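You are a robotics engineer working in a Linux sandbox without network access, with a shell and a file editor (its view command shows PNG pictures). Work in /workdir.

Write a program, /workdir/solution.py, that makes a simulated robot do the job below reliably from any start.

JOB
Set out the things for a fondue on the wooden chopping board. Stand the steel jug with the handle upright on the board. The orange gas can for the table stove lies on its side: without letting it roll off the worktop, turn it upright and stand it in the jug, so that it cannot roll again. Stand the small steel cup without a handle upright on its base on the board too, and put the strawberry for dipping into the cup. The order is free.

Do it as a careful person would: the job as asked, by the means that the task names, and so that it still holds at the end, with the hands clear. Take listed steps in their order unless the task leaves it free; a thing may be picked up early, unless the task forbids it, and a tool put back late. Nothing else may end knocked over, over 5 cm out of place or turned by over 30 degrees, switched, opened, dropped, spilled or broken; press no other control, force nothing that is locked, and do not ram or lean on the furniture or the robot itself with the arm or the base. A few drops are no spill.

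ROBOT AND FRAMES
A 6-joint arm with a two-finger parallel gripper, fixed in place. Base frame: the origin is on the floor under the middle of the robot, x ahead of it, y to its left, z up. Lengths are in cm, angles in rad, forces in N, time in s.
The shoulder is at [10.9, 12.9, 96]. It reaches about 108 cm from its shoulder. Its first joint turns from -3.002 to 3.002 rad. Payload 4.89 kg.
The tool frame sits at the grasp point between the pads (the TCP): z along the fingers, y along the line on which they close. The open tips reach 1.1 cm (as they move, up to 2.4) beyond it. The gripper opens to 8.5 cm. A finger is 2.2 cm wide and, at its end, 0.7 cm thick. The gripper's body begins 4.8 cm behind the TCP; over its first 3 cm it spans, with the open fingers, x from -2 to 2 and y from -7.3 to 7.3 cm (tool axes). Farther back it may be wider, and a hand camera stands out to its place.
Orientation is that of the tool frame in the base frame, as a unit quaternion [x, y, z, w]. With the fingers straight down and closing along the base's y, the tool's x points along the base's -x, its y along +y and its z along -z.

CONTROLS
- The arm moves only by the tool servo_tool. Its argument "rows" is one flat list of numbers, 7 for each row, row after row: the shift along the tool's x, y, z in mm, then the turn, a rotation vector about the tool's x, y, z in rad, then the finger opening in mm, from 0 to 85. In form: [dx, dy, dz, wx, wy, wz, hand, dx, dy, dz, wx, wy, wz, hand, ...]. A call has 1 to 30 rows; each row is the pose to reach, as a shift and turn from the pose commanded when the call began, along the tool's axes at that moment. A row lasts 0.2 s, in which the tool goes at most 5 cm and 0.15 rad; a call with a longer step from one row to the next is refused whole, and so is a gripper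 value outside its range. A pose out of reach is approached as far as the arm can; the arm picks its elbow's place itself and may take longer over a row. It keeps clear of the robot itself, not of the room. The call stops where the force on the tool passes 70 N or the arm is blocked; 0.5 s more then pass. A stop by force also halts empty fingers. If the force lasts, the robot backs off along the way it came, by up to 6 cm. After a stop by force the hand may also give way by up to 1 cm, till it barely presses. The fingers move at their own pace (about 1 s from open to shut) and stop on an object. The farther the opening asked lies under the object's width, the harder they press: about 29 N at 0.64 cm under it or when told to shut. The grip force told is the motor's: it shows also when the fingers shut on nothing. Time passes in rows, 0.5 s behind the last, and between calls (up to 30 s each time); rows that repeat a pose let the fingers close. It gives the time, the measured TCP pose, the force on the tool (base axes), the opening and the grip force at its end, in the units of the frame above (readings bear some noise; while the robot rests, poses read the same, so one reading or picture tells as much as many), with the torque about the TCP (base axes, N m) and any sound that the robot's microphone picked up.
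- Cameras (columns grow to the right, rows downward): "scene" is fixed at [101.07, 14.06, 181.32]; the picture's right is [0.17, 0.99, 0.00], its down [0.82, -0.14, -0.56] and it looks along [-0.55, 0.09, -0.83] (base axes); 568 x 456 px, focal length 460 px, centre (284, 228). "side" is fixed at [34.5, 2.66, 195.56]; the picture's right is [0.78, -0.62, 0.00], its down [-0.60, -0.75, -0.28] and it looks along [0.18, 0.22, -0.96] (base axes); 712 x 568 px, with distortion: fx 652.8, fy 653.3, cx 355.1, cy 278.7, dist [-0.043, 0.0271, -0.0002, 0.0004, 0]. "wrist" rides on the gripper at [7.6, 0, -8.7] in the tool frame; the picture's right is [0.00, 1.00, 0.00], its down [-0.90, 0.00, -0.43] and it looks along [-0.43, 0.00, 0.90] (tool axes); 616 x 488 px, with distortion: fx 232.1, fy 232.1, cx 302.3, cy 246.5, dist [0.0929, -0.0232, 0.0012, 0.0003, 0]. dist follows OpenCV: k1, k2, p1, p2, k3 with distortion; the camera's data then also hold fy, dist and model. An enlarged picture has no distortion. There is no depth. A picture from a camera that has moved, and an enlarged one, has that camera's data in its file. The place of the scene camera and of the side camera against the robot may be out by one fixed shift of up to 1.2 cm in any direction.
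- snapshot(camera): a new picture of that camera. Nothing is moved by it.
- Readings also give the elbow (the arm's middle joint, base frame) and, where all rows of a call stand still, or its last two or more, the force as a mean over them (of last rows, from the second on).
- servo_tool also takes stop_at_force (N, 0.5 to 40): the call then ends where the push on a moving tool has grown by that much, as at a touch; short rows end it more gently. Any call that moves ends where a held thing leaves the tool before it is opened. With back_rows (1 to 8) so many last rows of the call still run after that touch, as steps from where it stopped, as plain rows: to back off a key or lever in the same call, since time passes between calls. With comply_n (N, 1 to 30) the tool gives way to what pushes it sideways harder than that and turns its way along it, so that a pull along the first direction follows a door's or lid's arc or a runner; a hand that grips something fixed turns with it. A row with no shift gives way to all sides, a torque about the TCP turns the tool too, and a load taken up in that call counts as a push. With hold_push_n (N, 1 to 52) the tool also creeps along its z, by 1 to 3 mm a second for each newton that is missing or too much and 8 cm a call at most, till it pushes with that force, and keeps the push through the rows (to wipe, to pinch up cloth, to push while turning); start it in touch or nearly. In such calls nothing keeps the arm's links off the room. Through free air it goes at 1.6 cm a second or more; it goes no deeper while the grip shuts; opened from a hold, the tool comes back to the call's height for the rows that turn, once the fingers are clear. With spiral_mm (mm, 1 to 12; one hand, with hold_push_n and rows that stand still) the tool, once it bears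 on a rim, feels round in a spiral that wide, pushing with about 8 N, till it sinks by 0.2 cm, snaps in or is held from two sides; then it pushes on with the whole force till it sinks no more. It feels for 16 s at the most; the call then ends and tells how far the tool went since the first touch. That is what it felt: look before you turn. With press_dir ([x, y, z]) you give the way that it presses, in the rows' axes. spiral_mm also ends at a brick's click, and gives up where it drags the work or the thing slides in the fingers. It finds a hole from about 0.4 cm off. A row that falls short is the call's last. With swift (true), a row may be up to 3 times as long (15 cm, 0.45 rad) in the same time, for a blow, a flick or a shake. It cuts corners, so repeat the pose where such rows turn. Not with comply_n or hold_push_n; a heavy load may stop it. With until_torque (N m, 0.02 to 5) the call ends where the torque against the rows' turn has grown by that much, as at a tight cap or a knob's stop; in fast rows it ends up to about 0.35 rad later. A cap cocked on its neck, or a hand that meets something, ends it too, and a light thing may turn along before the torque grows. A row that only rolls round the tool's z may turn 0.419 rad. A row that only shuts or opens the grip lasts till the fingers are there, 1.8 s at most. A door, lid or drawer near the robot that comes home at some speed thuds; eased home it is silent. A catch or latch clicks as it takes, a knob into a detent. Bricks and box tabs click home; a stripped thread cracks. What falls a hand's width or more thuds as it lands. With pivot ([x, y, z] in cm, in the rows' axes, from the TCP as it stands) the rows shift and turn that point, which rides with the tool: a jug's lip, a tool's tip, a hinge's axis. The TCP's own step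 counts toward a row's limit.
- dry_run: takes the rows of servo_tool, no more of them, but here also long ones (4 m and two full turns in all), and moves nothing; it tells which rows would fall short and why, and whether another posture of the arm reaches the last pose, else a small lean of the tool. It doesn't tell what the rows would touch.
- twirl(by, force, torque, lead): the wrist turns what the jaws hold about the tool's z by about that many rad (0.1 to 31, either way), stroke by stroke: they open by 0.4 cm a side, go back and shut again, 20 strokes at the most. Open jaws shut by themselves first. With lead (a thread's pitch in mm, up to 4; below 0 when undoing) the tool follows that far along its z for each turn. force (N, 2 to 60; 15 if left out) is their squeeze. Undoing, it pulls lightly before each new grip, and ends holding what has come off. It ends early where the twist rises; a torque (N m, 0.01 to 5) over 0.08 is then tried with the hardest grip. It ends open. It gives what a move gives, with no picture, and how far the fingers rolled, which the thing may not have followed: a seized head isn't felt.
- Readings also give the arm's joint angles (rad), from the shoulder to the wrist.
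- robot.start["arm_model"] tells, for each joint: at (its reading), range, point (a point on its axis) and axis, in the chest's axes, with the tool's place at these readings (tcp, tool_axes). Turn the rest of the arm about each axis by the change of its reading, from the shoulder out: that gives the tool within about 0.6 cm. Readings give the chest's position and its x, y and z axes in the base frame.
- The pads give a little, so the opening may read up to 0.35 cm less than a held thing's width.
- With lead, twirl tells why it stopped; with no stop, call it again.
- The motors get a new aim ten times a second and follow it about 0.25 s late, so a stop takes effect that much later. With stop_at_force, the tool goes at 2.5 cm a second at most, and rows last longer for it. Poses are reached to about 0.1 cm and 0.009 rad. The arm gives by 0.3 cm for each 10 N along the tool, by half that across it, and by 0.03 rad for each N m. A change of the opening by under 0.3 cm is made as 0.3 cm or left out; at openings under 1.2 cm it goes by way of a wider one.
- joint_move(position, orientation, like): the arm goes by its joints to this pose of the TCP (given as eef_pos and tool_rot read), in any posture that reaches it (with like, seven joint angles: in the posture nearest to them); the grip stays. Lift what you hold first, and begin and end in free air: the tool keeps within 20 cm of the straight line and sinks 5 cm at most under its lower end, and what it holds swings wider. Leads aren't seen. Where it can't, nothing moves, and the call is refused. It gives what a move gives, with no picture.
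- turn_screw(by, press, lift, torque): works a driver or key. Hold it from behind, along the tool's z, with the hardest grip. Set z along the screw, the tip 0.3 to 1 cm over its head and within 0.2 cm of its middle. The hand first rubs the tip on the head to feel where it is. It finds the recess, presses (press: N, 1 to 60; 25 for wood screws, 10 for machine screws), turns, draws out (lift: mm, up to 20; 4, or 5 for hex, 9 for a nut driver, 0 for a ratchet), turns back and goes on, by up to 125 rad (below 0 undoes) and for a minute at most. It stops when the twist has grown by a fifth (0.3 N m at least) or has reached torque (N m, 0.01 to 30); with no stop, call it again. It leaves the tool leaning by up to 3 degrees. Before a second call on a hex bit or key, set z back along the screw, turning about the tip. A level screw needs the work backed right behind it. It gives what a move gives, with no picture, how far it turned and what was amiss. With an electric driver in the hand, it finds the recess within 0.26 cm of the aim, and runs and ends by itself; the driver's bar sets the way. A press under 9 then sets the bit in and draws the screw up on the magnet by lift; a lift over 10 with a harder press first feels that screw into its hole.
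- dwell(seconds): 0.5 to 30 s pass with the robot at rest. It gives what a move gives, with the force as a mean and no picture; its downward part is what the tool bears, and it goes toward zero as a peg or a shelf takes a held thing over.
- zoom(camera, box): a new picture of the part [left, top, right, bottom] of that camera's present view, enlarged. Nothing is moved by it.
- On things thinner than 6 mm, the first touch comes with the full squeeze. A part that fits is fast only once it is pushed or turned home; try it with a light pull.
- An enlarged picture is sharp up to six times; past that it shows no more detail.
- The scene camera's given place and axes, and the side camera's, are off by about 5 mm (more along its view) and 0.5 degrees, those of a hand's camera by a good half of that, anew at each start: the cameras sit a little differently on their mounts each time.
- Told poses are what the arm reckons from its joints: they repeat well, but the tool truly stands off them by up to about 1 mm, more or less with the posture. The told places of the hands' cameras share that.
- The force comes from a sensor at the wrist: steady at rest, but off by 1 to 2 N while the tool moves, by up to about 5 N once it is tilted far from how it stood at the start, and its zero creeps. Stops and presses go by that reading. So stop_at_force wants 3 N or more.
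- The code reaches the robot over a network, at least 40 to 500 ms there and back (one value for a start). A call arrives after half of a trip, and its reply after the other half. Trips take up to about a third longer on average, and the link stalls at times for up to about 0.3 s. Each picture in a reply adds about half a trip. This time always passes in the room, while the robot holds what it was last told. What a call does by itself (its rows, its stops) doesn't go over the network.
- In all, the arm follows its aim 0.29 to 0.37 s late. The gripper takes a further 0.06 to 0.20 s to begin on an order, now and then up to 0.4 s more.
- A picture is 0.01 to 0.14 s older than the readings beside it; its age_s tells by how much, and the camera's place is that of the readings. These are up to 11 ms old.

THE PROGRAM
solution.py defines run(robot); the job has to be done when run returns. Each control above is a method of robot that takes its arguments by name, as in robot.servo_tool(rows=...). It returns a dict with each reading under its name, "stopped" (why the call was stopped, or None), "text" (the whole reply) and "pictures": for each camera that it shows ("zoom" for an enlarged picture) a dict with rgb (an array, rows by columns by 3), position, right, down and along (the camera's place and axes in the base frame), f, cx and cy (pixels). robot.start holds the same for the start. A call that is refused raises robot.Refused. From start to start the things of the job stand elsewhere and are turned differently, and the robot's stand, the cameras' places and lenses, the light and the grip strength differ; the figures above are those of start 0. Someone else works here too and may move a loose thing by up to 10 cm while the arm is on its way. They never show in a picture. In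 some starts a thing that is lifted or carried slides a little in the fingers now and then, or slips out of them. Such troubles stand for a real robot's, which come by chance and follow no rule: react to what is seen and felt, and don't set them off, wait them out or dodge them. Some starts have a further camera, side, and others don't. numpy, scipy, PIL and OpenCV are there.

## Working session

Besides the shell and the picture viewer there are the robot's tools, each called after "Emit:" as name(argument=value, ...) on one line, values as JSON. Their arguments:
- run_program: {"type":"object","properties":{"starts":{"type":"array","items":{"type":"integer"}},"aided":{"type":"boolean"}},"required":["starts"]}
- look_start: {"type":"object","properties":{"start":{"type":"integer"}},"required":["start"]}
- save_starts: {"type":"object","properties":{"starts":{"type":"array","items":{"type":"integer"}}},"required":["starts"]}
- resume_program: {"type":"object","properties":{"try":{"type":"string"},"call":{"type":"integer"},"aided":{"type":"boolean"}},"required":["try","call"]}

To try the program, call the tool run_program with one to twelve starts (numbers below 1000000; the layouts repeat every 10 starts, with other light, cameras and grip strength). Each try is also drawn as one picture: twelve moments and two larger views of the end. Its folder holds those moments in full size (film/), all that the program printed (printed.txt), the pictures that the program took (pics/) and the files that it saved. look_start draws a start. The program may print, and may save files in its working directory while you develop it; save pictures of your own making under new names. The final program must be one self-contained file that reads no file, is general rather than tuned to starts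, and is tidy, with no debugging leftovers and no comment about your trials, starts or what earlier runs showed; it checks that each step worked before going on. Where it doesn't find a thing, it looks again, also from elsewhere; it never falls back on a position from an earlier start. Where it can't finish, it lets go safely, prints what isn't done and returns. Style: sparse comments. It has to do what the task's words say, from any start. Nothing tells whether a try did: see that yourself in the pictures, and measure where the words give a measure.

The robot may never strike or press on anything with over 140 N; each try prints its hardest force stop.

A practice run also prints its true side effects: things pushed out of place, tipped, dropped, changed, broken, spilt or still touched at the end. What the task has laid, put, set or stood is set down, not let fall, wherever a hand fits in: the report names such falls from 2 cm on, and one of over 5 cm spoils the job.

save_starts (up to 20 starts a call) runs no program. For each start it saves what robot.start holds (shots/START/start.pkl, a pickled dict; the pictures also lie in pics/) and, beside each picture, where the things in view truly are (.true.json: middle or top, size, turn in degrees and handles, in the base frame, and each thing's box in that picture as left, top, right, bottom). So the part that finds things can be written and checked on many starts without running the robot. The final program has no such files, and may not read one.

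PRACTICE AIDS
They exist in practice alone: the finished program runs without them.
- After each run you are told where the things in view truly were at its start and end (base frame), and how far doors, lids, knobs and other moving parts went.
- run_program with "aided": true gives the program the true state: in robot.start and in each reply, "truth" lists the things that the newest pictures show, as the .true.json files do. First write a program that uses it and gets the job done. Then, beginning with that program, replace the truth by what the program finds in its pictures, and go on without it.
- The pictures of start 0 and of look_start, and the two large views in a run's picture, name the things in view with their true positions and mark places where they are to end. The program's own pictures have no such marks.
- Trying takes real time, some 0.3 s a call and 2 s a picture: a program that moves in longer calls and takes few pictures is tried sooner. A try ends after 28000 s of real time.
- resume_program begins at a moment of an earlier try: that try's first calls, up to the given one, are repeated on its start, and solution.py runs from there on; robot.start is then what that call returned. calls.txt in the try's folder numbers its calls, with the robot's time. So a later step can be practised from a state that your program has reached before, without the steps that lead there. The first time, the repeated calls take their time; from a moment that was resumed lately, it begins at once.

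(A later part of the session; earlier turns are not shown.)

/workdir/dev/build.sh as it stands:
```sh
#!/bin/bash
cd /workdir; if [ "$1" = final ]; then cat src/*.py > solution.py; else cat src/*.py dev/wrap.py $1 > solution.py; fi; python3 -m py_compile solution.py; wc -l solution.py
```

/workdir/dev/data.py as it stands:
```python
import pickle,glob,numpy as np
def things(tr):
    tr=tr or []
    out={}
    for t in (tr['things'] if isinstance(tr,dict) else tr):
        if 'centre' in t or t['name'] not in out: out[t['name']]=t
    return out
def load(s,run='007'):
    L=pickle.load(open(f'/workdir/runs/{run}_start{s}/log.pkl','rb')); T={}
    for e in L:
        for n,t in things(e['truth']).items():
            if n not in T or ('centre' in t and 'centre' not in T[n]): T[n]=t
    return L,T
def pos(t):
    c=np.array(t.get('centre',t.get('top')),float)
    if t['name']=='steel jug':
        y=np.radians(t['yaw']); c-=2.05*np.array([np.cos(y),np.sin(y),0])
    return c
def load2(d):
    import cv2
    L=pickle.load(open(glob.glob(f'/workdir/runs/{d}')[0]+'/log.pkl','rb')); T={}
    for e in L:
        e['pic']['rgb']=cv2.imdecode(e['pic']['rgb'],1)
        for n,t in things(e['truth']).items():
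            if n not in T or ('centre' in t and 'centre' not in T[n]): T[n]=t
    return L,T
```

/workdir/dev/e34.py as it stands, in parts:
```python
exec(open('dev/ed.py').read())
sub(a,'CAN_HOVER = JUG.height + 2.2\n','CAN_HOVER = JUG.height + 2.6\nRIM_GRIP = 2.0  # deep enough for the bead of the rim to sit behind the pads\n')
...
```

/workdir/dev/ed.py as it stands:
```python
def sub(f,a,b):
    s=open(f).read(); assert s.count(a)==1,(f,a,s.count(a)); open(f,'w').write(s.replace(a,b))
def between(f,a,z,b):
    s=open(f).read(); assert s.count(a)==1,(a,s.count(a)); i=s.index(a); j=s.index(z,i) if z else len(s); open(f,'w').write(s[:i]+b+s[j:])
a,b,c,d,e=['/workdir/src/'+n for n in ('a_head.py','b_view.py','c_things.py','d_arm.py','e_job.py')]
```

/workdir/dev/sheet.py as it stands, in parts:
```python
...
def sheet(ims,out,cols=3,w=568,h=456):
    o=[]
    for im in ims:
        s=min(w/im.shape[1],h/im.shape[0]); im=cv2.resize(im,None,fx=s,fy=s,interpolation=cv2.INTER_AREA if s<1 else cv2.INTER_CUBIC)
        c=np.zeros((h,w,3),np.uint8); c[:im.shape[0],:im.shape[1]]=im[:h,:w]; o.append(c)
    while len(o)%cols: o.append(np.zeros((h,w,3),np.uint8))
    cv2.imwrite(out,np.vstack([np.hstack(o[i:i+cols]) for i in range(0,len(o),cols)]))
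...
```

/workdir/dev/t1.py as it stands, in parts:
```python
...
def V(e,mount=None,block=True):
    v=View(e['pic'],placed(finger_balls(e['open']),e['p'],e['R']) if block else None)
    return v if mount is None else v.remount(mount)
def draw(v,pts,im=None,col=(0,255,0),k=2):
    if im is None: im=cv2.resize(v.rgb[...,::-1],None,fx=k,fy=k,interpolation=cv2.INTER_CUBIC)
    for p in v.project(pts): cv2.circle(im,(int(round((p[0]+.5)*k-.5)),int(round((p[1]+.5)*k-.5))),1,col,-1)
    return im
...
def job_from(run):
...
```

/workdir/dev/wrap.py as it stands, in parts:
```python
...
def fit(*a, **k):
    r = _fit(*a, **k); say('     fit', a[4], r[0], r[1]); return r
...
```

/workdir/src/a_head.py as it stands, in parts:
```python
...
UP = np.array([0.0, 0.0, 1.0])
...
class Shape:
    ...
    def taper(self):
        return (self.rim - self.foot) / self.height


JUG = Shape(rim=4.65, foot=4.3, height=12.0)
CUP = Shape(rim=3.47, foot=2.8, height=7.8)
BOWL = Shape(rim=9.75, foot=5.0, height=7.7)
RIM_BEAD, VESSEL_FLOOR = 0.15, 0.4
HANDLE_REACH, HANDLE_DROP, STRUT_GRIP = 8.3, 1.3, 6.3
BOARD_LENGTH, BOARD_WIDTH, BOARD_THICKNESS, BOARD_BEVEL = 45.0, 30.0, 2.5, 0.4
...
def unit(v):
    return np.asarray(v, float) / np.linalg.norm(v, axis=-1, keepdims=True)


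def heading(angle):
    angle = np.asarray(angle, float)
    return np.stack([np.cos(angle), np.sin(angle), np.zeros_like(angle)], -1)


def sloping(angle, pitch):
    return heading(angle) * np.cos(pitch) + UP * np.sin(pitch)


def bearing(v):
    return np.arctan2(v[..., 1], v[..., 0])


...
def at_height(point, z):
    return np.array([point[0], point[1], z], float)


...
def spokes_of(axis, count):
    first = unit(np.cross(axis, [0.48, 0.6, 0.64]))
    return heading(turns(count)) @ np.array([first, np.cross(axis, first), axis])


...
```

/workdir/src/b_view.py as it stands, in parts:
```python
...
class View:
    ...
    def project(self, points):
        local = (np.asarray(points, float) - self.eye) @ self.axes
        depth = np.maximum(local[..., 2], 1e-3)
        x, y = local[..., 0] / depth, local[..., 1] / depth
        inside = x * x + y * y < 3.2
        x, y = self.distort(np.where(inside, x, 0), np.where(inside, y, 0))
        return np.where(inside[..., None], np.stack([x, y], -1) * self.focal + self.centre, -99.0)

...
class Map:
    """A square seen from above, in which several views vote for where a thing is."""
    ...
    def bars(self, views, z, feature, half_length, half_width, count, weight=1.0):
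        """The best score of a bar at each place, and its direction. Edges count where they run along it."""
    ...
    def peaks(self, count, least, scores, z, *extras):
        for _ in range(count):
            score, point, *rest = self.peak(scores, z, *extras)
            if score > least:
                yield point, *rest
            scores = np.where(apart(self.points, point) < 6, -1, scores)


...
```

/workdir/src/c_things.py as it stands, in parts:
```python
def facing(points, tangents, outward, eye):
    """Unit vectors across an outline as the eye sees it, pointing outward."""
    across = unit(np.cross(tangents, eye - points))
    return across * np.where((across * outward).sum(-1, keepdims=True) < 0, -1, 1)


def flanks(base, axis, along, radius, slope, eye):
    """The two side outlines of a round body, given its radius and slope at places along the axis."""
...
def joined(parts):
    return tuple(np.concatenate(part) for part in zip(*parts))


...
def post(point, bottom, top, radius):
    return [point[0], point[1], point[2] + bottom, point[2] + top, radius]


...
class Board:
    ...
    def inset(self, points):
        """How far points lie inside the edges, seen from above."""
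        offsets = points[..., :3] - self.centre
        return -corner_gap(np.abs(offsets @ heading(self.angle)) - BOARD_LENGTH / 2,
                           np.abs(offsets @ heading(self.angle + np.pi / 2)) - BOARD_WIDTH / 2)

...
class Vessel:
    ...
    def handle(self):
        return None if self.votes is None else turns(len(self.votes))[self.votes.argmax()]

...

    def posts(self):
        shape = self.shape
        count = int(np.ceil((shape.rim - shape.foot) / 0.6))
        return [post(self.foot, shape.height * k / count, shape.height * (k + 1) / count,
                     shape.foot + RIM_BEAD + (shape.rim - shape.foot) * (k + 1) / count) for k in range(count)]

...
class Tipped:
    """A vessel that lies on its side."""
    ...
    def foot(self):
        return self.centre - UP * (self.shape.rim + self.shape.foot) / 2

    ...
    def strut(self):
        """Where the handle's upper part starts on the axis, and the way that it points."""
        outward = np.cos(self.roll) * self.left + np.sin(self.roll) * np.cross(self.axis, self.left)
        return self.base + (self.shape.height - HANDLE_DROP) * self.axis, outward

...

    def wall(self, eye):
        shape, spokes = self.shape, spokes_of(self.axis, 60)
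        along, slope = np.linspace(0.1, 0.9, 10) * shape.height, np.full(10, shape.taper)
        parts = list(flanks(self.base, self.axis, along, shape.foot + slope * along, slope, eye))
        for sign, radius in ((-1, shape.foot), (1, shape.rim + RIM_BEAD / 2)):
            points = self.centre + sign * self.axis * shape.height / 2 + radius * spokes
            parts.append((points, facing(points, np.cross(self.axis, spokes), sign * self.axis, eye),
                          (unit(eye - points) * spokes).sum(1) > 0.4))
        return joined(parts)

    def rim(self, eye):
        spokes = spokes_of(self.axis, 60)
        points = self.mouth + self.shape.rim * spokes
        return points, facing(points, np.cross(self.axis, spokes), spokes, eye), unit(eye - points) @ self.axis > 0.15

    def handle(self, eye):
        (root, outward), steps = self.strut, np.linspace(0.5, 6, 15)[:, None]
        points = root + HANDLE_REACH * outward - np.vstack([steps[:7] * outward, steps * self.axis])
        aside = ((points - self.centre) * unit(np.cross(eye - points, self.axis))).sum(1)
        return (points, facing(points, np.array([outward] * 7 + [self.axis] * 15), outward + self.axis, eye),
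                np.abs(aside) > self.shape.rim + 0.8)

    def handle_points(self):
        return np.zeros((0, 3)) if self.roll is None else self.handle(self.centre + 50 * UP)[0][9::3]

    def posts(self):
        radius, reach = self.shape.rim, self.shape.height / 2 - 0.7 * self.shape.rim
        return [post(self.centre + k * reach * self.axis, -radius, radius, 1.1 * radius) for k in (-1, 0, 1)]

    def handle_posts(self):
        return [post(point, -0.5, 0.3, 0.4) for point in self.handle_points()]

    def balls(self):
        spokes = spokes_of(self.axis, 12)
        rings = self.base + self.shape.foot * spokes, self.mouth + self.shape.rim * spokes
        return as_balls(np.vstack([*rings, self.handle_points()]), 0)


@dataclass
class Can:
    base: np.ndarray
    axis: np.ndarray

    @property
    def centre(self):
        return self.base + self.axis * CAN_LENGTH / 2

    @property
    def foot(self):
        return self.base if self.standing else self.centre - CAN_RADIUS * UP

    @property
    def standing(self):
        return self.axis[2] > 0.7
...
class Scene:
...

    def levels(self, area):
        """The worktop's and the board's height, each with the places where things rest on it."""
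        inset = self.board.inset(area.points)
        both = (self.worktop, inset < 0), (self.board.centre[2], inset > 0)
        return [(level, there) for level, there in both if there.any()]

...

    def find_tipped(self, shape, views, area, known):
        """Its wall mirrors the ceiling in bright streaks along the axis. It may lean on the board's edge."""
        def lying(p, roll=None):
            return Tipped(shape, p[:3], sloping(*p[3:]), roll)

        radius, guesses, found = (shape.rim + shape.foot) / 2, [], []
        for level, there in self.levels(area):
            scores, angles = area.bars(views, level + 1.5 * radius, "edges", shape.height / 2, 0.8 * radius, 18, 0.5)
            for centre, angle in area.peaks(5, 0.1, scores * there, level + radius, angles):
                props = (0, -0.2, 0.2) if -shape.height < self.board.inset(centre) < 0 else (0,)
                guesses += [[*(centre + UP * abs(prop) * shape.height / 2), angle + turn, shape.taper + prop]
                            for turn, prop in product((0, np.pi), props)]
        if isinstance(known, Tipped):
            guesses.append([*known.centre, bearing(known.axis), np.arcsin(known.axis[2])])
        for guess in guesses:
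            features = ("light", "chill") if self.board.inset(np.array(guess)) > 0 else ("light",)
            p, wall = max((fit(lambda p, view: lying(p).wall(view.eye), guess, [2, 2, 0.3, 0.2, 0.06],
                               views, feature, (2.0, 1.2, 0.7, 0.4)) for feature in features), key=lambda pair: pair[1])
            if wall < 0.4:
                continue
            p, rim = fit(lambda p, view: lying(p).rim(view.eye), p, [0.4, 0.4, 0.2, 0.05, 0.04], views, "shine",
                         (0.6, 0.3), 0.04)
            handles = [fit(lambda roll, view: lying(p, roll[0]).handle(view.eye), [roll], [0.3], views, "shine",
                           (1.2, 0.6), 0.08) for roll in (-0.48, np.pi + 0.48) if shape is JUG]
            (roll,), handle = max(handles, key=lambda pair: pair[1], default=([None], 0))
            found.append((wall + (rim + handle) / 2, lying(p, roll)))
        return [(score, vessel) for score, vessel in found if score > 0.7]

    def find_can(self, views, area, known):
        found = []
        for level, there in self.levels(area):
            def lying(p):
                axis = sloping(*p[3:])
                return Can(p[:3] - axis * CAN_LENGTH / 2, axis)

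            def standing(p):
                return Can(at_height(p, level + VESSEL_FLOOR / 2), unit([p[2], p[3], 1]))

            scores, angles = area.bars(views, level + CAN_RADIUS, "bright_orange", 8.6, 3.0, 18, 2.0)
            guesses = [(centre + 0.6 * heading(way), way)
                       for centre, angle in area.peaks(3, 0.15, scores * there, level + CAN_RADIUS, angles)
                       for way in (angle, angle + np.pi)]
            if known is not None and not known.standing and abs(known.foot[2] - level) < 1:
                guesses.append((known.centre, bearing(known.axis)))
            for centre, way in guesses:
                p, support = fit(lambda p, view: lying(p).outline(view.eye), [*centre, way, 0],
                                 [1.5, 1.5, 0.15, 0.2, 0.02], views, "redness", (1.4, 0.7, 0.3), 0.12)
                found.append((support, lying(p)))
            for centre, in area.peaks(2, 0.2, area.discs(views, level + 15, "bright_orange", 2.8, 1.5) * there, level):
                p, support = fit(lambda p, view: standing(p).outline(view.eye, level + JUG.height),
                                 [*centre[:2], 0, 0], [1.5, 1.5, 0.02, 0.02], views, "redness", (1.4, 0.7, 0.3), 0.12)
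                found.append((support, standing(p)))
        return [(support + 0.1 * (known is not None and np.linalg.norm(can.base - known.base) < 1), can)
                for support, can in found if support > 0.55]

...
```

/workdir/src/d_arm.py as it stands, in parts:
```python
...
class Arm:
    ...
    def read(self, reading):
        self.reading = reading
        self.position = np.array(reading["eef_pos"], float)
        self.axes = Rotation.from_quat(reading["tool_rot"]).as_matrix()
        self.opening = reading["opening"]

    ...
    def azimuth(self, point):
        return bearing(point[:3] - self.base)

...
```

```bash
cd /workdir; ls dev; sed -n '28,33p' runs/021_start34/calls.txt | cut -c1-150; sed -n '46,50p' runs/021_start33/calls.txt | cut -c1-150;  sed -n '80,84p' runs/021_start45/calls.txt | cut -c1-150; python3 - <<'EOF'
import pickle
s=pickle.load(open('/workdir/shots/4/start.pkl','rb')); print(s.keys()); print(s['arm_model'])
EOF
cat > dev/xr.py <<'EOF'

_run2 = run
def run(robot):
    print(list(robot.start), list(robot.start.get('pictures') or []))
    pics = {k: robot.snapshot(camera=k)['pictures'][k] for k in ('scene', 'wrist')}
    robot.start = dict(robot.start, pictures=pics)
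    _run2(robot)
EOF
dev/build.sh dev/xr.py
```

```text
base.py
build.sh
data.py
e1.py
e2.py
e3.py
e30.py
e31.py
e32.py
e33.py
e34.py
e4.py
ed.py
h1.py
h2.py
h3.py
h3b.py
h4.py
h5.py
h6.py
m2.pkl
m3.pkl
mount.pkl
rect.py
sheet.py
show.sh
t1.py
t10.py
t11.py
t12.py
t13.py
t14.py
t15.py
t16.py
t17.py
t18.py
t2.py
t3.py
t4.py
t5.py
t6.py
t7.py
t8.py
wrap.py
x1.py
x2.py
x20.py
x3.py
28 50.3 s servo_tool
29 51.5 s servo_tool
30 53.9 s servo_tool
31 57.9 s servo_tool
32 62.0 s servo_tool
33 62.1 s snapshot
46 84.0 s servo_tool
47 86.9 s servo_tool
48 88.2 s servo_tool
49 92.9 s servo_tool
50 92.9 s snapshot
80 166.9 s servo_tool
81 169.3 s servo_tool
82 175.1 s servo_tool
83 179.1 s servo_tool
84 179.3 s snapshot
dict_keys(['stopped', 'text', 'time', 'eef_pos', 'tool_rot', 'wrist_force', 'ft_torque', 'opening', 'gripper_force', 'joint angles', 'elbow', 'chest position', 'chest axes', 'pictures', 'arm_model'])
{'at': [0.04189, -0.00087, 0.0, 1.39242, 1.39138, 1.5708, 0.04241], 'range': [[-2.96706, 2.96706], [-1.65806, 1.95477], [0.0, 0.0], [0.03491, 2.86234], [-1.15192, 4.76475], [-2.96706, 2.96706], [-3.05433, 3.05433]], 'point': [[6.0, 0.0, 0.0], [5.42, 13.79, 0.0], [5.42, 13.79, 0.0], [5.93, 0.7, 42.5], [44.47, 2.31, 49.49], [43.94, 15.0, 49.49], [53.93, 15.42, 39.49]], 'axis': [[0.0, 0.0, 1.0], [-0.0419, 0.9991, 0.0], [0.0, 0.0, 0.0], [-0.0419, 0.9991, 0.0], [0.0419, -0.9991, 0.0], [-0.9991, -0.0419, 0.0], [0.0, 0.0001, -1.0]], 'slides': [False, False, False, False, False, False, False], 'tcp': [53.93, 15.42, 25.29], 'tool_axes': [[-1.0, 0.0004, 0.0], [0.0004, 1.0, 0.0001], [0.0, 0.0001, -1.0]]}
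1689 solution.py
```

```bash
cd /workdir; python3 - <<'EOF'
import pickle
s=pickle.load(open('/workdir/shots/4/start.pkl','rb'))
open('dev/xr.py','w').write('''

_run2 = run
def run(robot):
    pics = {k: robot.snapshot(camera=k)['pictures'][k] for k in ('scene', 'wrist')}
    robot.start = dict(robot.start, pictures=pics)
    robot.start.setdefault('arm_model', %r)
    _run2(robot)
''' % (s['arm_model'],))
EOF
dev/build.sh dev/xr.py
```

```text
1690 solution.py
```

Emit:
resume_program(try="021_start34", call=32, aided=true)

```text
start 34: the program ran to its end; ended at 692 s after 345 calls; force stops 0; side effects: jug tipped; picture: runs/022_start34/film.png
truly, at the start (base frame, cm): steel jug middle [71.6, 21.6, 96.5], turned 141.0 degrees; chopping board top [33.0, 36.4, 92.9], turned -33.0 degrees; butane cartridge middle [52.9, 54.6, 93.7], turned 45.0 degrees; steel cup middle [66.4, 8.6, 94.4], turned 126.0 degrees; strawberry middle [50.1, -2.8, 91.5], turned -125.0 degrees
truly, at the end (base frame, cm): steel jug middle [68.8, 31.8, 94.0], turned 174.0 degrees; chopping board top [33.0, 36.4, 92.9], turned -33.0 degrees; butane cartridge middle [52.9, 54.6, 93.7], turned 45.0 degrees; jug top [70.2, 26.1, 94.6], turned 174.0 degrees; steel cup middle [42.9, 30.2, 96.9], turned 128.0 degrees; strawberry middle [42.9, 29.9, 94.4], turned -109.0 degrees; sesame oil bottle middle [69.3, 49.5, 102.0], turned -106.0 degrees
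Setback: the jug is not in the fingers.
Setback: the jug is not in the fingers.
Setback: the jug is not in the fingers.
Setback: the jug is not in the fingers.
Setback: the jug is not in the fingers.
Setback: the jug is not in the fingers.
Setback: the jug is not in the fingers.
Setback: the jug is not in the fingers.
Not done: the jug is not on the board.
Not done: the gas can is not standing in the jug.
```

```bash
cd /workdir; grep -v "fit " runs/022_start34/log.txt | grep -v "> holds\|< travel" | sed -n '24,62p' | cut -c1-300; grep "< home_in" runs/022_start34/log.txt | cut -c1-200
```

```text
> calibrate [w219 c8]
> travel [30.22, 29.77, 101.32, 1.18, 0.0] [w219 c8]
  #16 servo_tool 13  t 90.7 [30.12, 29.87, 101.27] op 8.53 0.0 F [-0.1, 0.5, 0.1]  
  #17 servo_tool 2  t 91.9 [30.24, 29.8, 101.29] op 8.53 0.0 F [-0.3, 0.7, -0.1]  
  #18 snapshot pic 7
< calibrate (Board(centre=array([33.02, 36.42, 93.02]), angle=np.float64(2.567381539173713)), array([-0.05,  0.08,  0.36]), array([-0.  ,  0.08, -0.07]))
> take_stock [w261 c8]
< take_stock ({'jug': Tipped(shape=Shape(rim=4.65, foot=4.3, height=12.0), centre=array([70.62, 31.55, 94.89]), axis=array([0.03, 1.  , 0.08]), roll=np.float64(-0.5697128620389529)), 'can': Can(base=array([46.34, 61.08, 93.67]), axis=array([ 0.71, -0.71,  0.01])), 'cup': V([66.36  8.59 90.52] hNone)
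> home_in jug [w269 c16]
> travel [62.05, 37.0, 104.72, -0.09, 0.5] [w270 c16]
  #19 servo_tool 13  t 103.8 [62.09, 37.04, 104.53] op 8.53 0.1 F [-0.9, -2.6, -1.5]  
  #20 servo_tool 2  t 105.0 [62.09, 36.99, 104.74] op 8.53 0.1 F [-0.8, -3.1, -2.3]  
> sight jug [w316 c16]
  #21 snapshot pic 8
< sight (0.330661437930245, Tipped(shape=Shape(rim=4.65, foot=4.3, height=12.0), centre=array([70.71, 31.85, 94.98]), axis=array([0.04, 1.  , 0.07]), roll=np.float64(-0.24172046564055943)))
> travel [61.33, 37.06, 100.14, -0.05, 0.5] [w320 c17]
  #22 servo_tool 4  t 107.2 [61.32, 37.01, 100.15] op 8.53 0.1 F [-0.1, -1.6, -0.8]  
> sight jug [w327 c17]
  #23 snapshot pic 9
< sight (0.16825802054337996, Tipped(shape=Shape(rim=4.65, foot=4.3, height=12.0), centre=array([70.59, 31.93, 95.06]), axis=array([0.01, 1.  , 0.07]), roll=np.float64(-0.33563328030210277)))
> travel [61.22, 36.93, 99.66, -0.03, 0.5] [w330 c17]
  #24 servo_tool 3  t 109.4 [61.18, 36.97, 99.71] op 8.53 0.1 F [-0.3, -2.6, -1.4]  
> sight jug [w337 c17]
  #25 snapshot pic 10
< sight (0.03192752872484674, Tipped(shape=Shape(rim=4.65, foot=4.3, height=12.0), centre=array([70.56, 31.93, 95.08]), axis=array([0.01, 1.  , 0.08]), roll=np.float64(-0.34442517279152063)))
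  #26 servo_tool 2  t 111.8 [61.26, 36.96, 99.63] op 3.19 0.0 F [-0.1, -2.7, -1.8]  
  #27 servo_tool 2  t 113.0 [61.26, 36.96, 99.63] op 3.19 0.0 F [-0.3, -2.68, -1.83]  
  #28 servo_tool 12 5 t 116.2 [63.86, 36.84, 94.84] op 3.19 0.0 F [-1.1, -2.5, -1.4]  
> sight jug [w361 c17]
  #29 snapshot pic 11
< sight (0.14042042676955763, Tipped(shape=Shape(rim=4.65, foot=4.3, height=12.0), centre=array([70.45, 32.  , 95.1 ]), axis=array([-0.03,  1.  ,  0.07]), roll=np.float64(-0.36966854750405703)))
< home_in Grasp(pose=array([63.85, 36.85, 94.84, -0.04,  0.5 ]), opening=3.2, widths=(0.15, 1.7), depth=4.0, way=array([-0.48,  0.02,  0.88]), final=False)
  #30 servo_tool 2  t 118.4 [63.86, 36.83, 94.84] op 0.0 31.7 F [-0.5, -2.24, -1.44]  
> take jug [w370 c17]
< holds False
< take SETBACK the jug is not in the fingers
> recover [w370 c17]
< holds False
> let_go [-0.48, 0.02, 0.88] [w370 c17]
< home_in Grasp(pose=array([63.85, 36.85, 94.84, -0.04,  0.5 ]), opening=3.2, widths=(0.15, 1.7), depth=4.0, way=array([-0.48,  0.02,  0.88]), final=False)
< home_in Grasp(pose=array([63.7 , 36.79, 94.94, -0.02,  0.5 ]), opening=3.2, widths=(0.15, 1.7), depth=4.0, way=array([-0.48,  0.01,  0.88]), final=False)
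< home_in Grasp(pose=array([66.45,  8.6 , 97.55,  0.26,  0.  ]), opening=8.5, widths=(5.8, 7.5), depth=1.9000000000000001, way=array([0., 0., 1.]), final=True)
< home_in Grasp(pose=array([49.82, -2.59, 93.72, -0.38,  0.  ]), opening=4.6, widths=None, depth=2.0, way=array([0., 0., 1.]), final=np.True_)
< home_in Grasp(pose=array([63.75, 36.81, 94.91, -0.02,  0.5 ]), opening=3.2, widths=(0.15, 1.7), depth=4.0, way=array([-0.48,  0.01,  0.88]), final=False)
< home_in Grasp(pose=array([63.64, 36.8 , 94.97, -0.01,  0.5 ]), opening=3.2, widths=(0.15, 1.7), depth=4.0, way=array([-0.48,  0.01,  0.88]), final=False)
< home_in Grasp(pose=array([63.7 , 36.78, 94.94, -0.02,  0.5 ]), opening=3.2, widths=(0.15, 1.7), depth=4.0, way=array([-0.48,  0.01,  0.88]), final=False)
< home_in Grasp(pose=array([63.8 , 36.82, 94.88, -0.03,  0.5 ]), opening=3.2, widths=(0.15, 1.7), depth=4.0, way=array([-0.48,  0.01,  0.88]), final=False)
< home_in Grasp(pose=array([63.81, 36.81, 94.88, -0.03,  0.5 ]), opening=3.2, widths=(0.15, 1.7), depth=4.0, way=array([-0.48,  0.01,  0.88]), final=False)
< home_in Grasp(pose=array([63.67, 36.78, 94.95, -0.02,  0.5 ]), opening=3.2, widths=(0.15, 1.7), depth=4.0, way=array([-0.48,  0.01,  0.88]), final=False)
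```

```bash
cd /workdir; python3 - <<'EOF'
exec(open('dev/t1.py').read())
L,T=load2('022_start34')
print(L[9]['truth'][0] if isinstance(L[9]['truth'],list) else L[9]['truth'])
j=Tipped(JUG,np.array([70.56,31.85,94.98]),unit([0.03,1,0.07]),-0.53)
ims=[]
for i in (8,9,11,5):
    v=V(L[i],L[i]['mount'])
    p,_,u=j.wall(v.eye); im=draw(v,p[u],k=2)
    p,_,u=j.rim(v.eye); im=draw(v,p[u],im,(255,0,0))
    p,_,u=j.handle(v.eye); im=draw(v,p,im,(0,0,255))
    c=v.project(j.centre)*2
    ims.append(cv2.getRectSubPix(im,(700,560),(float(c[0]),float(c[1]))))
sheet(ims,'v/a.png',2,700,560)
EOF
```

```text
{'name': 'steel jug', 'centre': [68.8, 31.8, 94.0], 'size': [13.7, 9.6, 12.0], 'yaw': 174.0, 'tilt': 87, 'foot_top_z': [86.1, 101.8]}
```

View /workdir/v/a.png

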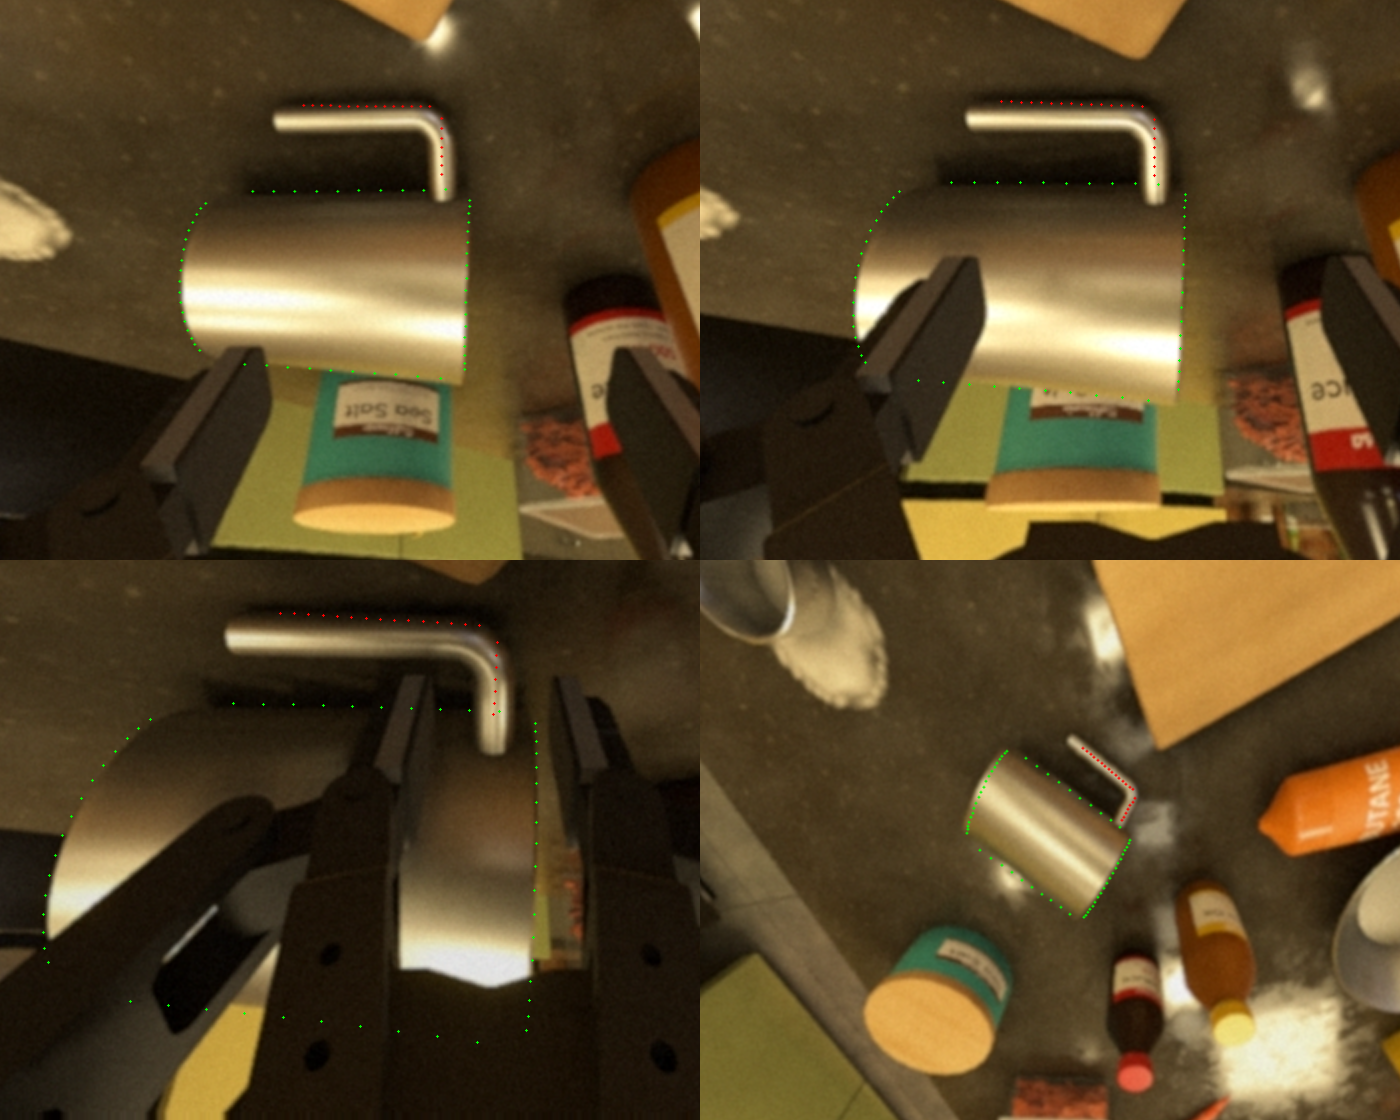

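```bash
cd /workdir; python3 - <<'EOF'
exec(open('dev/t1.py').read())
L,T=load2('022_start34')
M=L[9]['mount']
ims=[]
j=Tipped(JUG,np.array([70.76,31.66,94.88]),sloping(np.radians(85.4),0.05),-0.5)
root,out=j.strut
h,r=np.meshgrid(np.arange(-1,13,0.025),np.arange(10,2,-0.025))
def rect(v,base,axis,out):
    P=base+h[...,None]*axis+r[...,None]*out
    im=cv2.remap(v.rgb[...,::-1].copy(),v.project(P).astype(np.float32),None,cv2.INTER_CUBIC)
    for k in range(0,13): im[::4,int((k+1)*40)]=(0,255,0)
    for k in range(3,10): im[int((10-k)*40),::4]=(0,255,0)
    return im
for i in (8,9,11,5,2,1): ims.append(rect(V(L[i],M),j.base,j.axis,out))
# standing jug seen from the side
for run,idx in (('021_start30',(11,12,13,19,20,21)),):
    L,T=load2(run)
    for i in range(len(L)):
        t=things(L[i]['truth']).get('steel jug')
        if not t or 'centre' not in t or L[i]['pic'].get('dist') is None or i<8: continue
        y=np.radians(t['yaw']); base=pos(t)-6*UP; v=V(L[i],L[i]['mount'])
        s=abs(unit(v.eye-base-6*UP-7*heading(y))@heading(y+np.pi/2)); px=v.project(base+7*heading(y)+6*UP)
        if s>0.6 and 40<px[0]<570 and 30<px[1]<330 and len(ims)<12: print(i,s); ims.append(rect(v,base,UP,heading(y)))
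sheet(ims,'v/a.png',3,560,320)
EOF
```

```text
12 0.6732951973988529
21 0.6215399147738542
```

View /workdir/v/a.png

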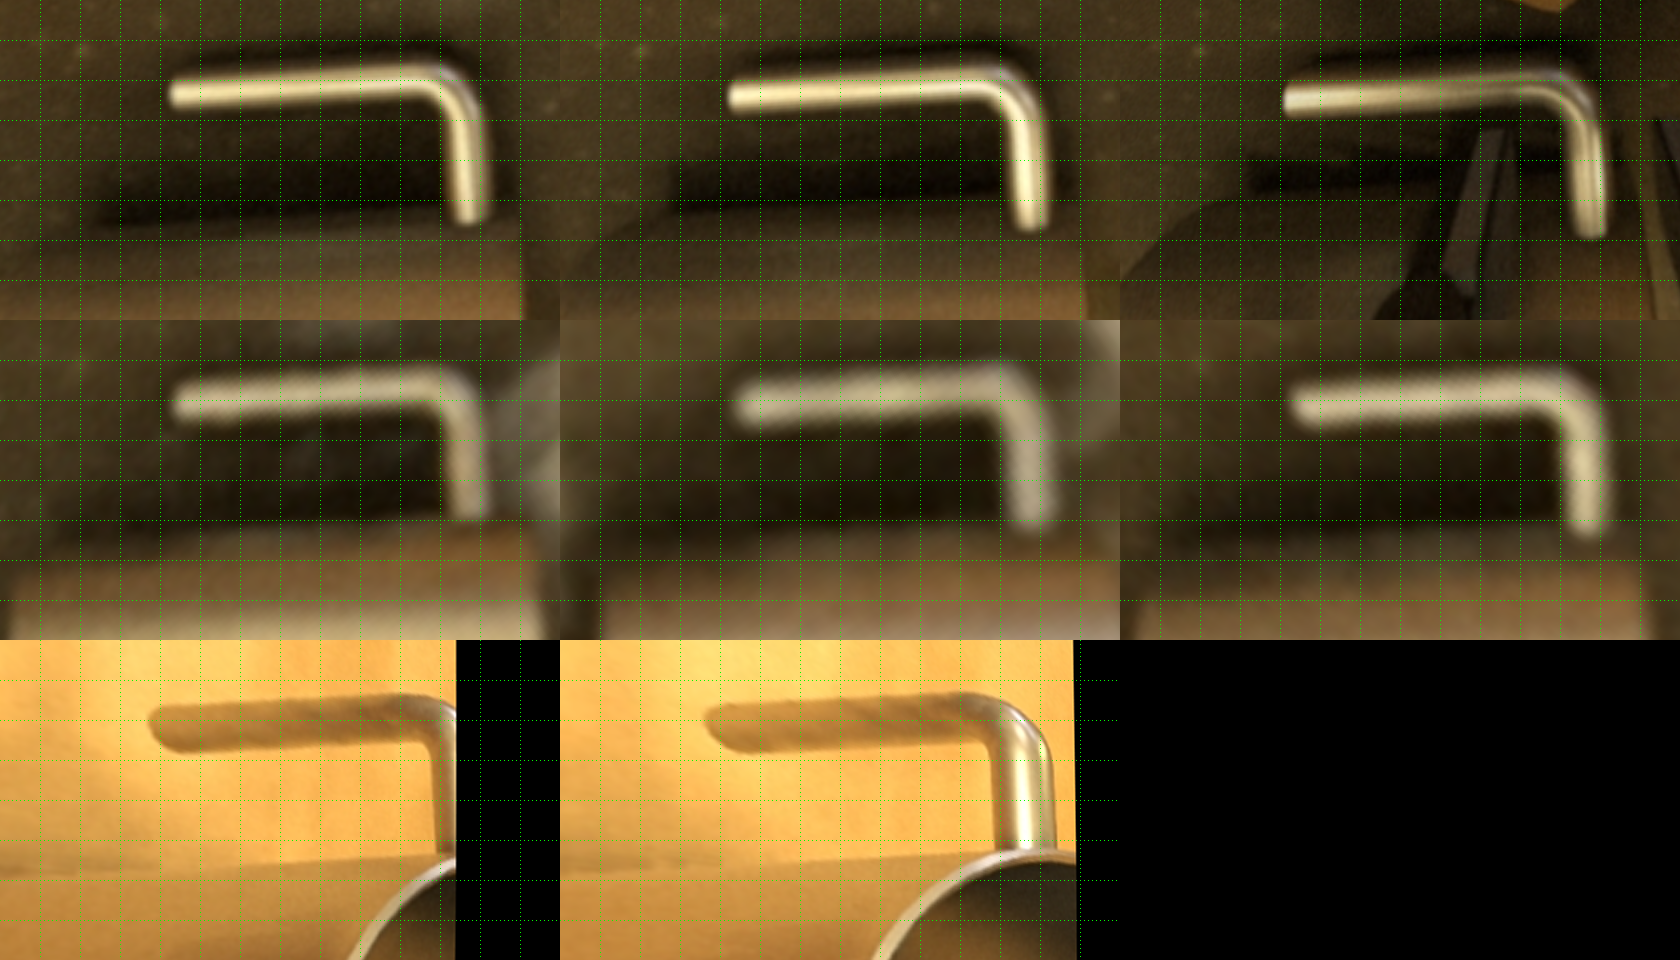

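```bash
cd /workdir; python3 - <<'EOF'
exec(open('dev/ed.py').read())
sub(a,"JUG = Shape(rim=4.65, foot=4.3, height=12.0)","JUG = Shape(rim=4.65, foot=4.15, height=12.0)")
sub(a,'''        return (self.rim - self.foot) / self.height
''','''        return (self.rim - self.foot) / self.height

    @property
    def girth(self):
        """How high its middle is when it lies on its side."""
        return (self.rim + RIM_BEAD + self.foot) / 2
''')
sub(a,"HANDLE_REACH, HANDLE_DROP, STRUT_GRIP = 8.3, 1.3, 6.3","HANDLE_REACH, HANDLE_DROP, HANDLE_RADIUS, STRUT_GRIP = 7.9, 1.35, 0.45, 6.05")
sub(c,"self.centre - UP * (self.shape.rim + self.shape.foot) / 2","self.centre - self.shape.girth * UP")
between(c,"    def wall(self, eye):","    def posts(self):\n        radius, reach",'''    def handle_points(self):
        """Points along the handle's grip, from its free end, and then along its strut."""
        if self.roll is None:
            return np.zeros((0, 3))
        root, outward = self.strut
        grip = np.linspace(7.0, 1.2, 10)[:, None]
        return root + np.vstack([(HANDLE_REACH + JUG.taper * (4.2 - grip)) * outward - grip * self.axis,
                                 np.linspace(5.2, 6.8, 6)[:, None] * outward])

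    def outline(self, eye):
        shape, spokes = self.shape, spokes_of(self.axis, 60)
        along, slope = np.linspace(0.1, 0.9, 10) * shape.height, np.full(10, shape.taper)
        parts = list(flanks(self.base, self.axis, along, shape.foot + slope * along, slope, eye))
        for sign, radius in ((-1, shape.foot), (1, shape.rim + RIM_BEAD / 2)):
            points = self.centre + sign * self.axis * shape.height / 2 + radius * spokes
            parts.append((points, facing(points, np.cross(self.axis, spokes), sign * self.axis, eye),
                          (unit(eye - points) * spokes).sum(1) > 0.4))
        for sign in () if self.roll is None else (-1, 1):
            points, outward = self.handle_points(), self.strut[1]
            across = facing(points, np.array([self.axis] * 10 + [outward] * 6), sign * (outward + self.axis), eye)
            aside = ((points - self.centre) * unit(np.cross(eye - points, self.axis))).sum(1)
            in_sight = (np.abs(aside) > shape.rim + 0.5) | (unit(eye - points) @ outward > 0)
            parts.append((points + HANDLE_RADIUS * across, across, in_sight))
        return joined(parts)

    def rim(self, eye):
        spokes = spokes_of(self.axis, 60)
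        points = self.mouth + self.shape.rim * spokes
        return points, facing(points, np.cross(self.axis, spokes), spokes, eye), unit(eye - points) @ self.axis > 0.15

''')
sub(c,"return [post(point, -0.5, 0.3, 0.4) for point in self.handle_points()]","return [post(point, -0.5, 0.3, 0.3) for point in self.handle_points()[:9:2]]")
sub(c,"np.vstack([*rings, self.handle_points()])","np.vstack([*rings, self.handle_points()[::3]])")
between(c,"    def find_tipped(self","    def find_can(self",'''    def find_tipped(self, shape, views, area, known):
        """Its wall mirrors the ceiling in bright streaks along the axis. It may lean on the board's edge."""
        def lying(p):
            return Tipped(shape, p[:3], sloping(*p[3:5]), p[5] if shape is JUG else None)

        guesses, found = [], []
        for level, there in self.levels(area):
            scores, angles = area.bars(views, level + 1.5 * shape.girth, "edges", shape.height / 2, 0.8 * shape.girth,
                                       18, 0.5)
            for centre, angle in area.peaks(5, 0.1, scores * there, level + shape.girth, angles):
                props = (0, -0.2, 0.2) if -shape.height / 2 < self.board.inset(centre) < 0 else (0,)
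                guesses += [(centre, angle + turn, prop) for turn, prop in product((0, np.pi), props)]
        if isinstance(known, Tipped):
            prop = round((known.axis[2] - shape.taper) / 0.2) * 0.2
            guesses.append((at_height(known.centre, self.level(known.centre) + shape.girth), bearing(known.axis), prop))
        for (centre, way, prop), side in product(guesses, (1, -1) if shape is JUG else (1,)):
            centre, on_board = centre + UP * abs(prop) * shape.height / 2, self.board.inset(centre) > 0
            drop = centre[2] - self.level(centre + 7 * side * heading(way + np.pi / 2)) - HANDLE_RADIUS
            guess = [*centre, way, shape.taper + RIM_BEAD / shape.height + prop,
                     np.arctan2(-drop, side * np.sqrt(max(HANDLE_REACH ** 2 - drop ** 2, 1)))]
            spread = [2, 2, 0.6, 0.2, 0.1, 0.15] if prop else [2, 2, 0.08, 0.2, 0.01, 0.03]
            for feature in ("light", "chill") if on_board else ("light",):
                p, wall = fit(lambda p, view: lying(p).outline(view.eye), guess, spread, views, feature,
                              (2.0, 1.2, 0.7, 0.4))
                if wall > 0.4:
                    _, rim = fit(lambda p, view: lying(p).rim(view.eye), p, [0.2, 0.2, 0.1, 0.03, 0.01, 0.01], views,
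                                 "shine", (0.4, 0.3), 0.04)
                    found.append((wall + rim / 3 - abs(prop) / 4, lying(p)))
        return [(score, vessel) for score, vessel in found if score > 0.55]

''')
sub(c,'''    def levels(self, area):''','''    def level(self, point):
        return self.board.centre[2] if self.board.inset(point) > 0 else self.worktop

    def levels(self, area):''')
EOF
cat > dev/h7.py <<'EOF'
exec(open('dev/t1.py').read())
def true_tipped(L,name):
    out=None
    for e in L:
        tr=things(e['truth']); t=tr.get(name)
        if t and 'centre' in t and t.get('tilt',0)>30: out=t,tr.get('jug')
    return out
def allfound(sc,shape,views,centre,half,known):
    f=sorted(sc.find_tipped(shape,views,Map(centre,half,0.5),known),key=lambda p:-p[0])
    return ['%.2f %s y%.0f p%.2f r%s'%(s,j.centre,np.degrees(bearing(j.axis)),j.axis[2],j.roll and round(j.roll,2)) for s,j in f[:3]],f
if __name__=='__main__':
  for run,name,sv,close in (('022_start34','jug',range(1,7),range(8,12)),('021_start34','jug',range(11,17),()),('021_start45','cup',None,())):
    job,L,T=job_from(run); sc=job.scene; shape=JUG if name=='jug' else CUP
    print(run,true_tipped(L,'steel '+name))
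    sv=sv or range(len(L)-6,len(L)); views=[V(L[i],job.arm.mount) for i in sv]
    middle=np.mean([v.eye for v in views],0); middle+=12*heading(job.arm.azimuth(middle))
    t=time.time(); s,f=allfound(sc,shape,views,middle,65,None); print(s,'%.1fs'%(time.time()-t))
    for i in list(sv)+list(close):
        t=time.time(); print('   ',i,allfound(sc,shape,[V(L[i],job.arm.mount)],f[0][1].centre,18,f[0][1])[0],'%.1fs'%(time.time()-t))
EOF
python3 dev/h7.py
```

```text
022_start34 ({'name': 'steel jug', 'centre': [68.8, 31.8, 94.0], 'size': [13.7, 9.6, 12.0], 'yaw': 174.0, 'tilt': 87, 'foot_top_z': [86.1, 101.8]}, {'name': 'jug', 'top': [70.2, 26.1, 94.6], 'size': [5.7, 5.7], 'yaw': 174.0})
['0.99 [70.49 31.68 95.01] y86 p0.06 r-0.51', '0.91 [70.51 31.67 94.98] y87 p0.06 r-2.61'] 14.0s
    1 ['0.95 [70.49 31.66 95.  ] y86 p0.05 r-0.53', '0.95 [70.48 31.67 95.  ] y86 p0.05 r-0.53', '0.92 [70.39 31.68 95.01] y87 p0.05 r-2.61'] 1.5s
    2 ['0.90 [70.39 31.6  95.01] y87 p0.06 r-2.61', '0.90 [70.38 31.61 95.01] y87 p0.06 r-2.61', '0.89 [70.42 31.63 95.01] y87 p0.06 r-0.53'] 1.6s
    3 ['0.59 [70.46 31.39 95.  ] y86 p0.06 r-0.53', '0.58 [70.47 31.37 94.99] y86 p0.06 r-2.61', '0.58 [70.45 31.4  95.  ] y86 p0.06 r-0.53'] 1.5s
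    4 ['0.79 [70.41 31.5  95.01] y87 p0.06 r-0.52', '0.78 [70.41 31.5  95.  ] y87 p0.06 r-0.52', '0.69 [70.55 31.47 95.  ] y87 p0.06 r-2.61'] 1.3s
    5 ['0.86 [70.46 31.68 95.01] y87 p0.05 r-0.53', '0.86 [70.46 31.68 95.01] y87 p0.05 r-0.53', '0.81 [70.49 31.68 95.01] y87 p0.05 r-2.61'] 1.1s
    6 ['1.07 [70.55 31.8  95.  ] y87 p0.05 r-0.53', '1.06 [70.56 31.81 95.  ] y87 p0.05 r-0.53', '1.05 [70.56 31.82 95.  ] y87 p0.05 r-2.61'] 1.4s
    8 ['0.93 [70.75 31.71 94.99] y86 p0.06 r-0.53', '0.85 [70.63 31.77 94.99] y87 p0.06 r-2.61'] 1.0s
    9 ['0.73 [70.84 31.64 94.98] y85 p0.06 r-0.53', '0.64 [70.57 31.8  94.98] y88 p0.06 r-2.61'] 1.0s
    10 ['0.75 [70.86 31.61 95.  ] y85 p0.06 r-0.53', '0.67 [70.59 31.76 94.98] y88 p0.06 r-2.61'] 0.9s
    11 ['0.65 [70.97 31.54 95.  ] y85 p0.05 r-0.52'] 0.3s
021_start34 ({'name': 'steel jug', 'centre': [68.8, 31.8, 94.0], 'size': [13.7, 9.6, 12.0], 'yaw': 174.0, 'tilt': 87, 'foot_top_z': [86.1, 101.8]}, {'name': 'jug', 'top': [70.2, 26.1, 94.6], 'size': [5.7, 5.7], 'yaw': 174.0})
['1.11 [70.45 31.67 95.05] y86 p0.06 r-0.51', '1.02 [70.48 31.65 95.03] y86 p0.06 r-2.62', '0.57 [70.43 31.77 95.07] y-89 p0.05 r-0.53'] 9.2s
    11 ['0.97 [70.44 31.66 95.06] y86 p0.05 r-0.53', '0.97 [70.43 31.68 95.06] y86 p0.05 r-0.53', '0.95 [70.35 31.7  95.06] y87 p0.05 r-2.61'] 2.4s
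    12 ['0.94 [70.47 31.63 95.07] y86 p0.05 r-0.54', '0.91 [70.44 31.63 95.07] y86 p0.05 r-0.54', '0.90 [70.46 31.64 95.07] y86 p0.05 r-2.61'] 2.7s
    13 ['0.78 [70.33 31.39 95.06] y86 p0.06 r-2.61', '0.76 [70.26 31.38 95.06] y87 p0.06 r-2.61', '0.74 [70.32 31.41 95.06] y87 p0.06 r-0.53'] 1.8s
    14 ['0.88 [70.38 31.55 95.07] y87 p0.06 r-0.52', '0.85 [70.39 31.54 95.07] y87 p0.06 r-0.52', '0.72 [70.55 31.52 95.07] y86 p0.06 r-2.62'] 1.1s
    15 ['0.88 [70.41 31.7  95.06] y86 p0.05 r-0.53', '0.88 [70.41 31.7  95.06] y86 p0.05 r-0.53', '0.83 [70.44 31.69 95.06] y86 p0.05 r-2.61'] 1.0s
    16 ['0.88 [70.57 31.75 95.06] y87 p0.05 r-0.53'] 0.7s
021_start45 ({'name': 'steel cup', 'centre': [66.8, -3.7, 93.6], 'size': [7.2, 7.2, 7.8], 'yaw': -16.0, 'tilt': 86, 'foot_top_z': [88.6, 98.5]}, {'name': 'jug', 'top': [34.4, 43.6, 93.4], 'size': [5.7, 5.7], 'yaw': -21.0})
['0.90 [66.88 -3.71 93.62] y-98 p0.10 rNone'] 2.8s
    26 [] 0.1s
    27 ['0.81 [66.78 -3.69 93.62] y-98 p0.11 rNone', '0.79 [66.77 -3.68 93.62] y-98 p0.11 rNone'] 0.2s
    28 ['0.89 [66.87 -3.69 93.63] y-97 p0.10 rNone', '0.89 [66.87 -3.7  93.63] y-97 p0.10 rNone', '0.61 [66.94 -3.41 93.62] y98 p0.10 rNone'] 0.2s
    29 ['1.00 [66.92 -3.73 93.63] y-97 p0.10 rNone', '1.00 [66.93 -3.73 93.63] y-98 p0.10 rNone', '0.60 [66.89 -3.64 93.62] y95 p0.10 rNone'] 0.2s
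    30 [] 0.1s
    31 [] 0.0s
```

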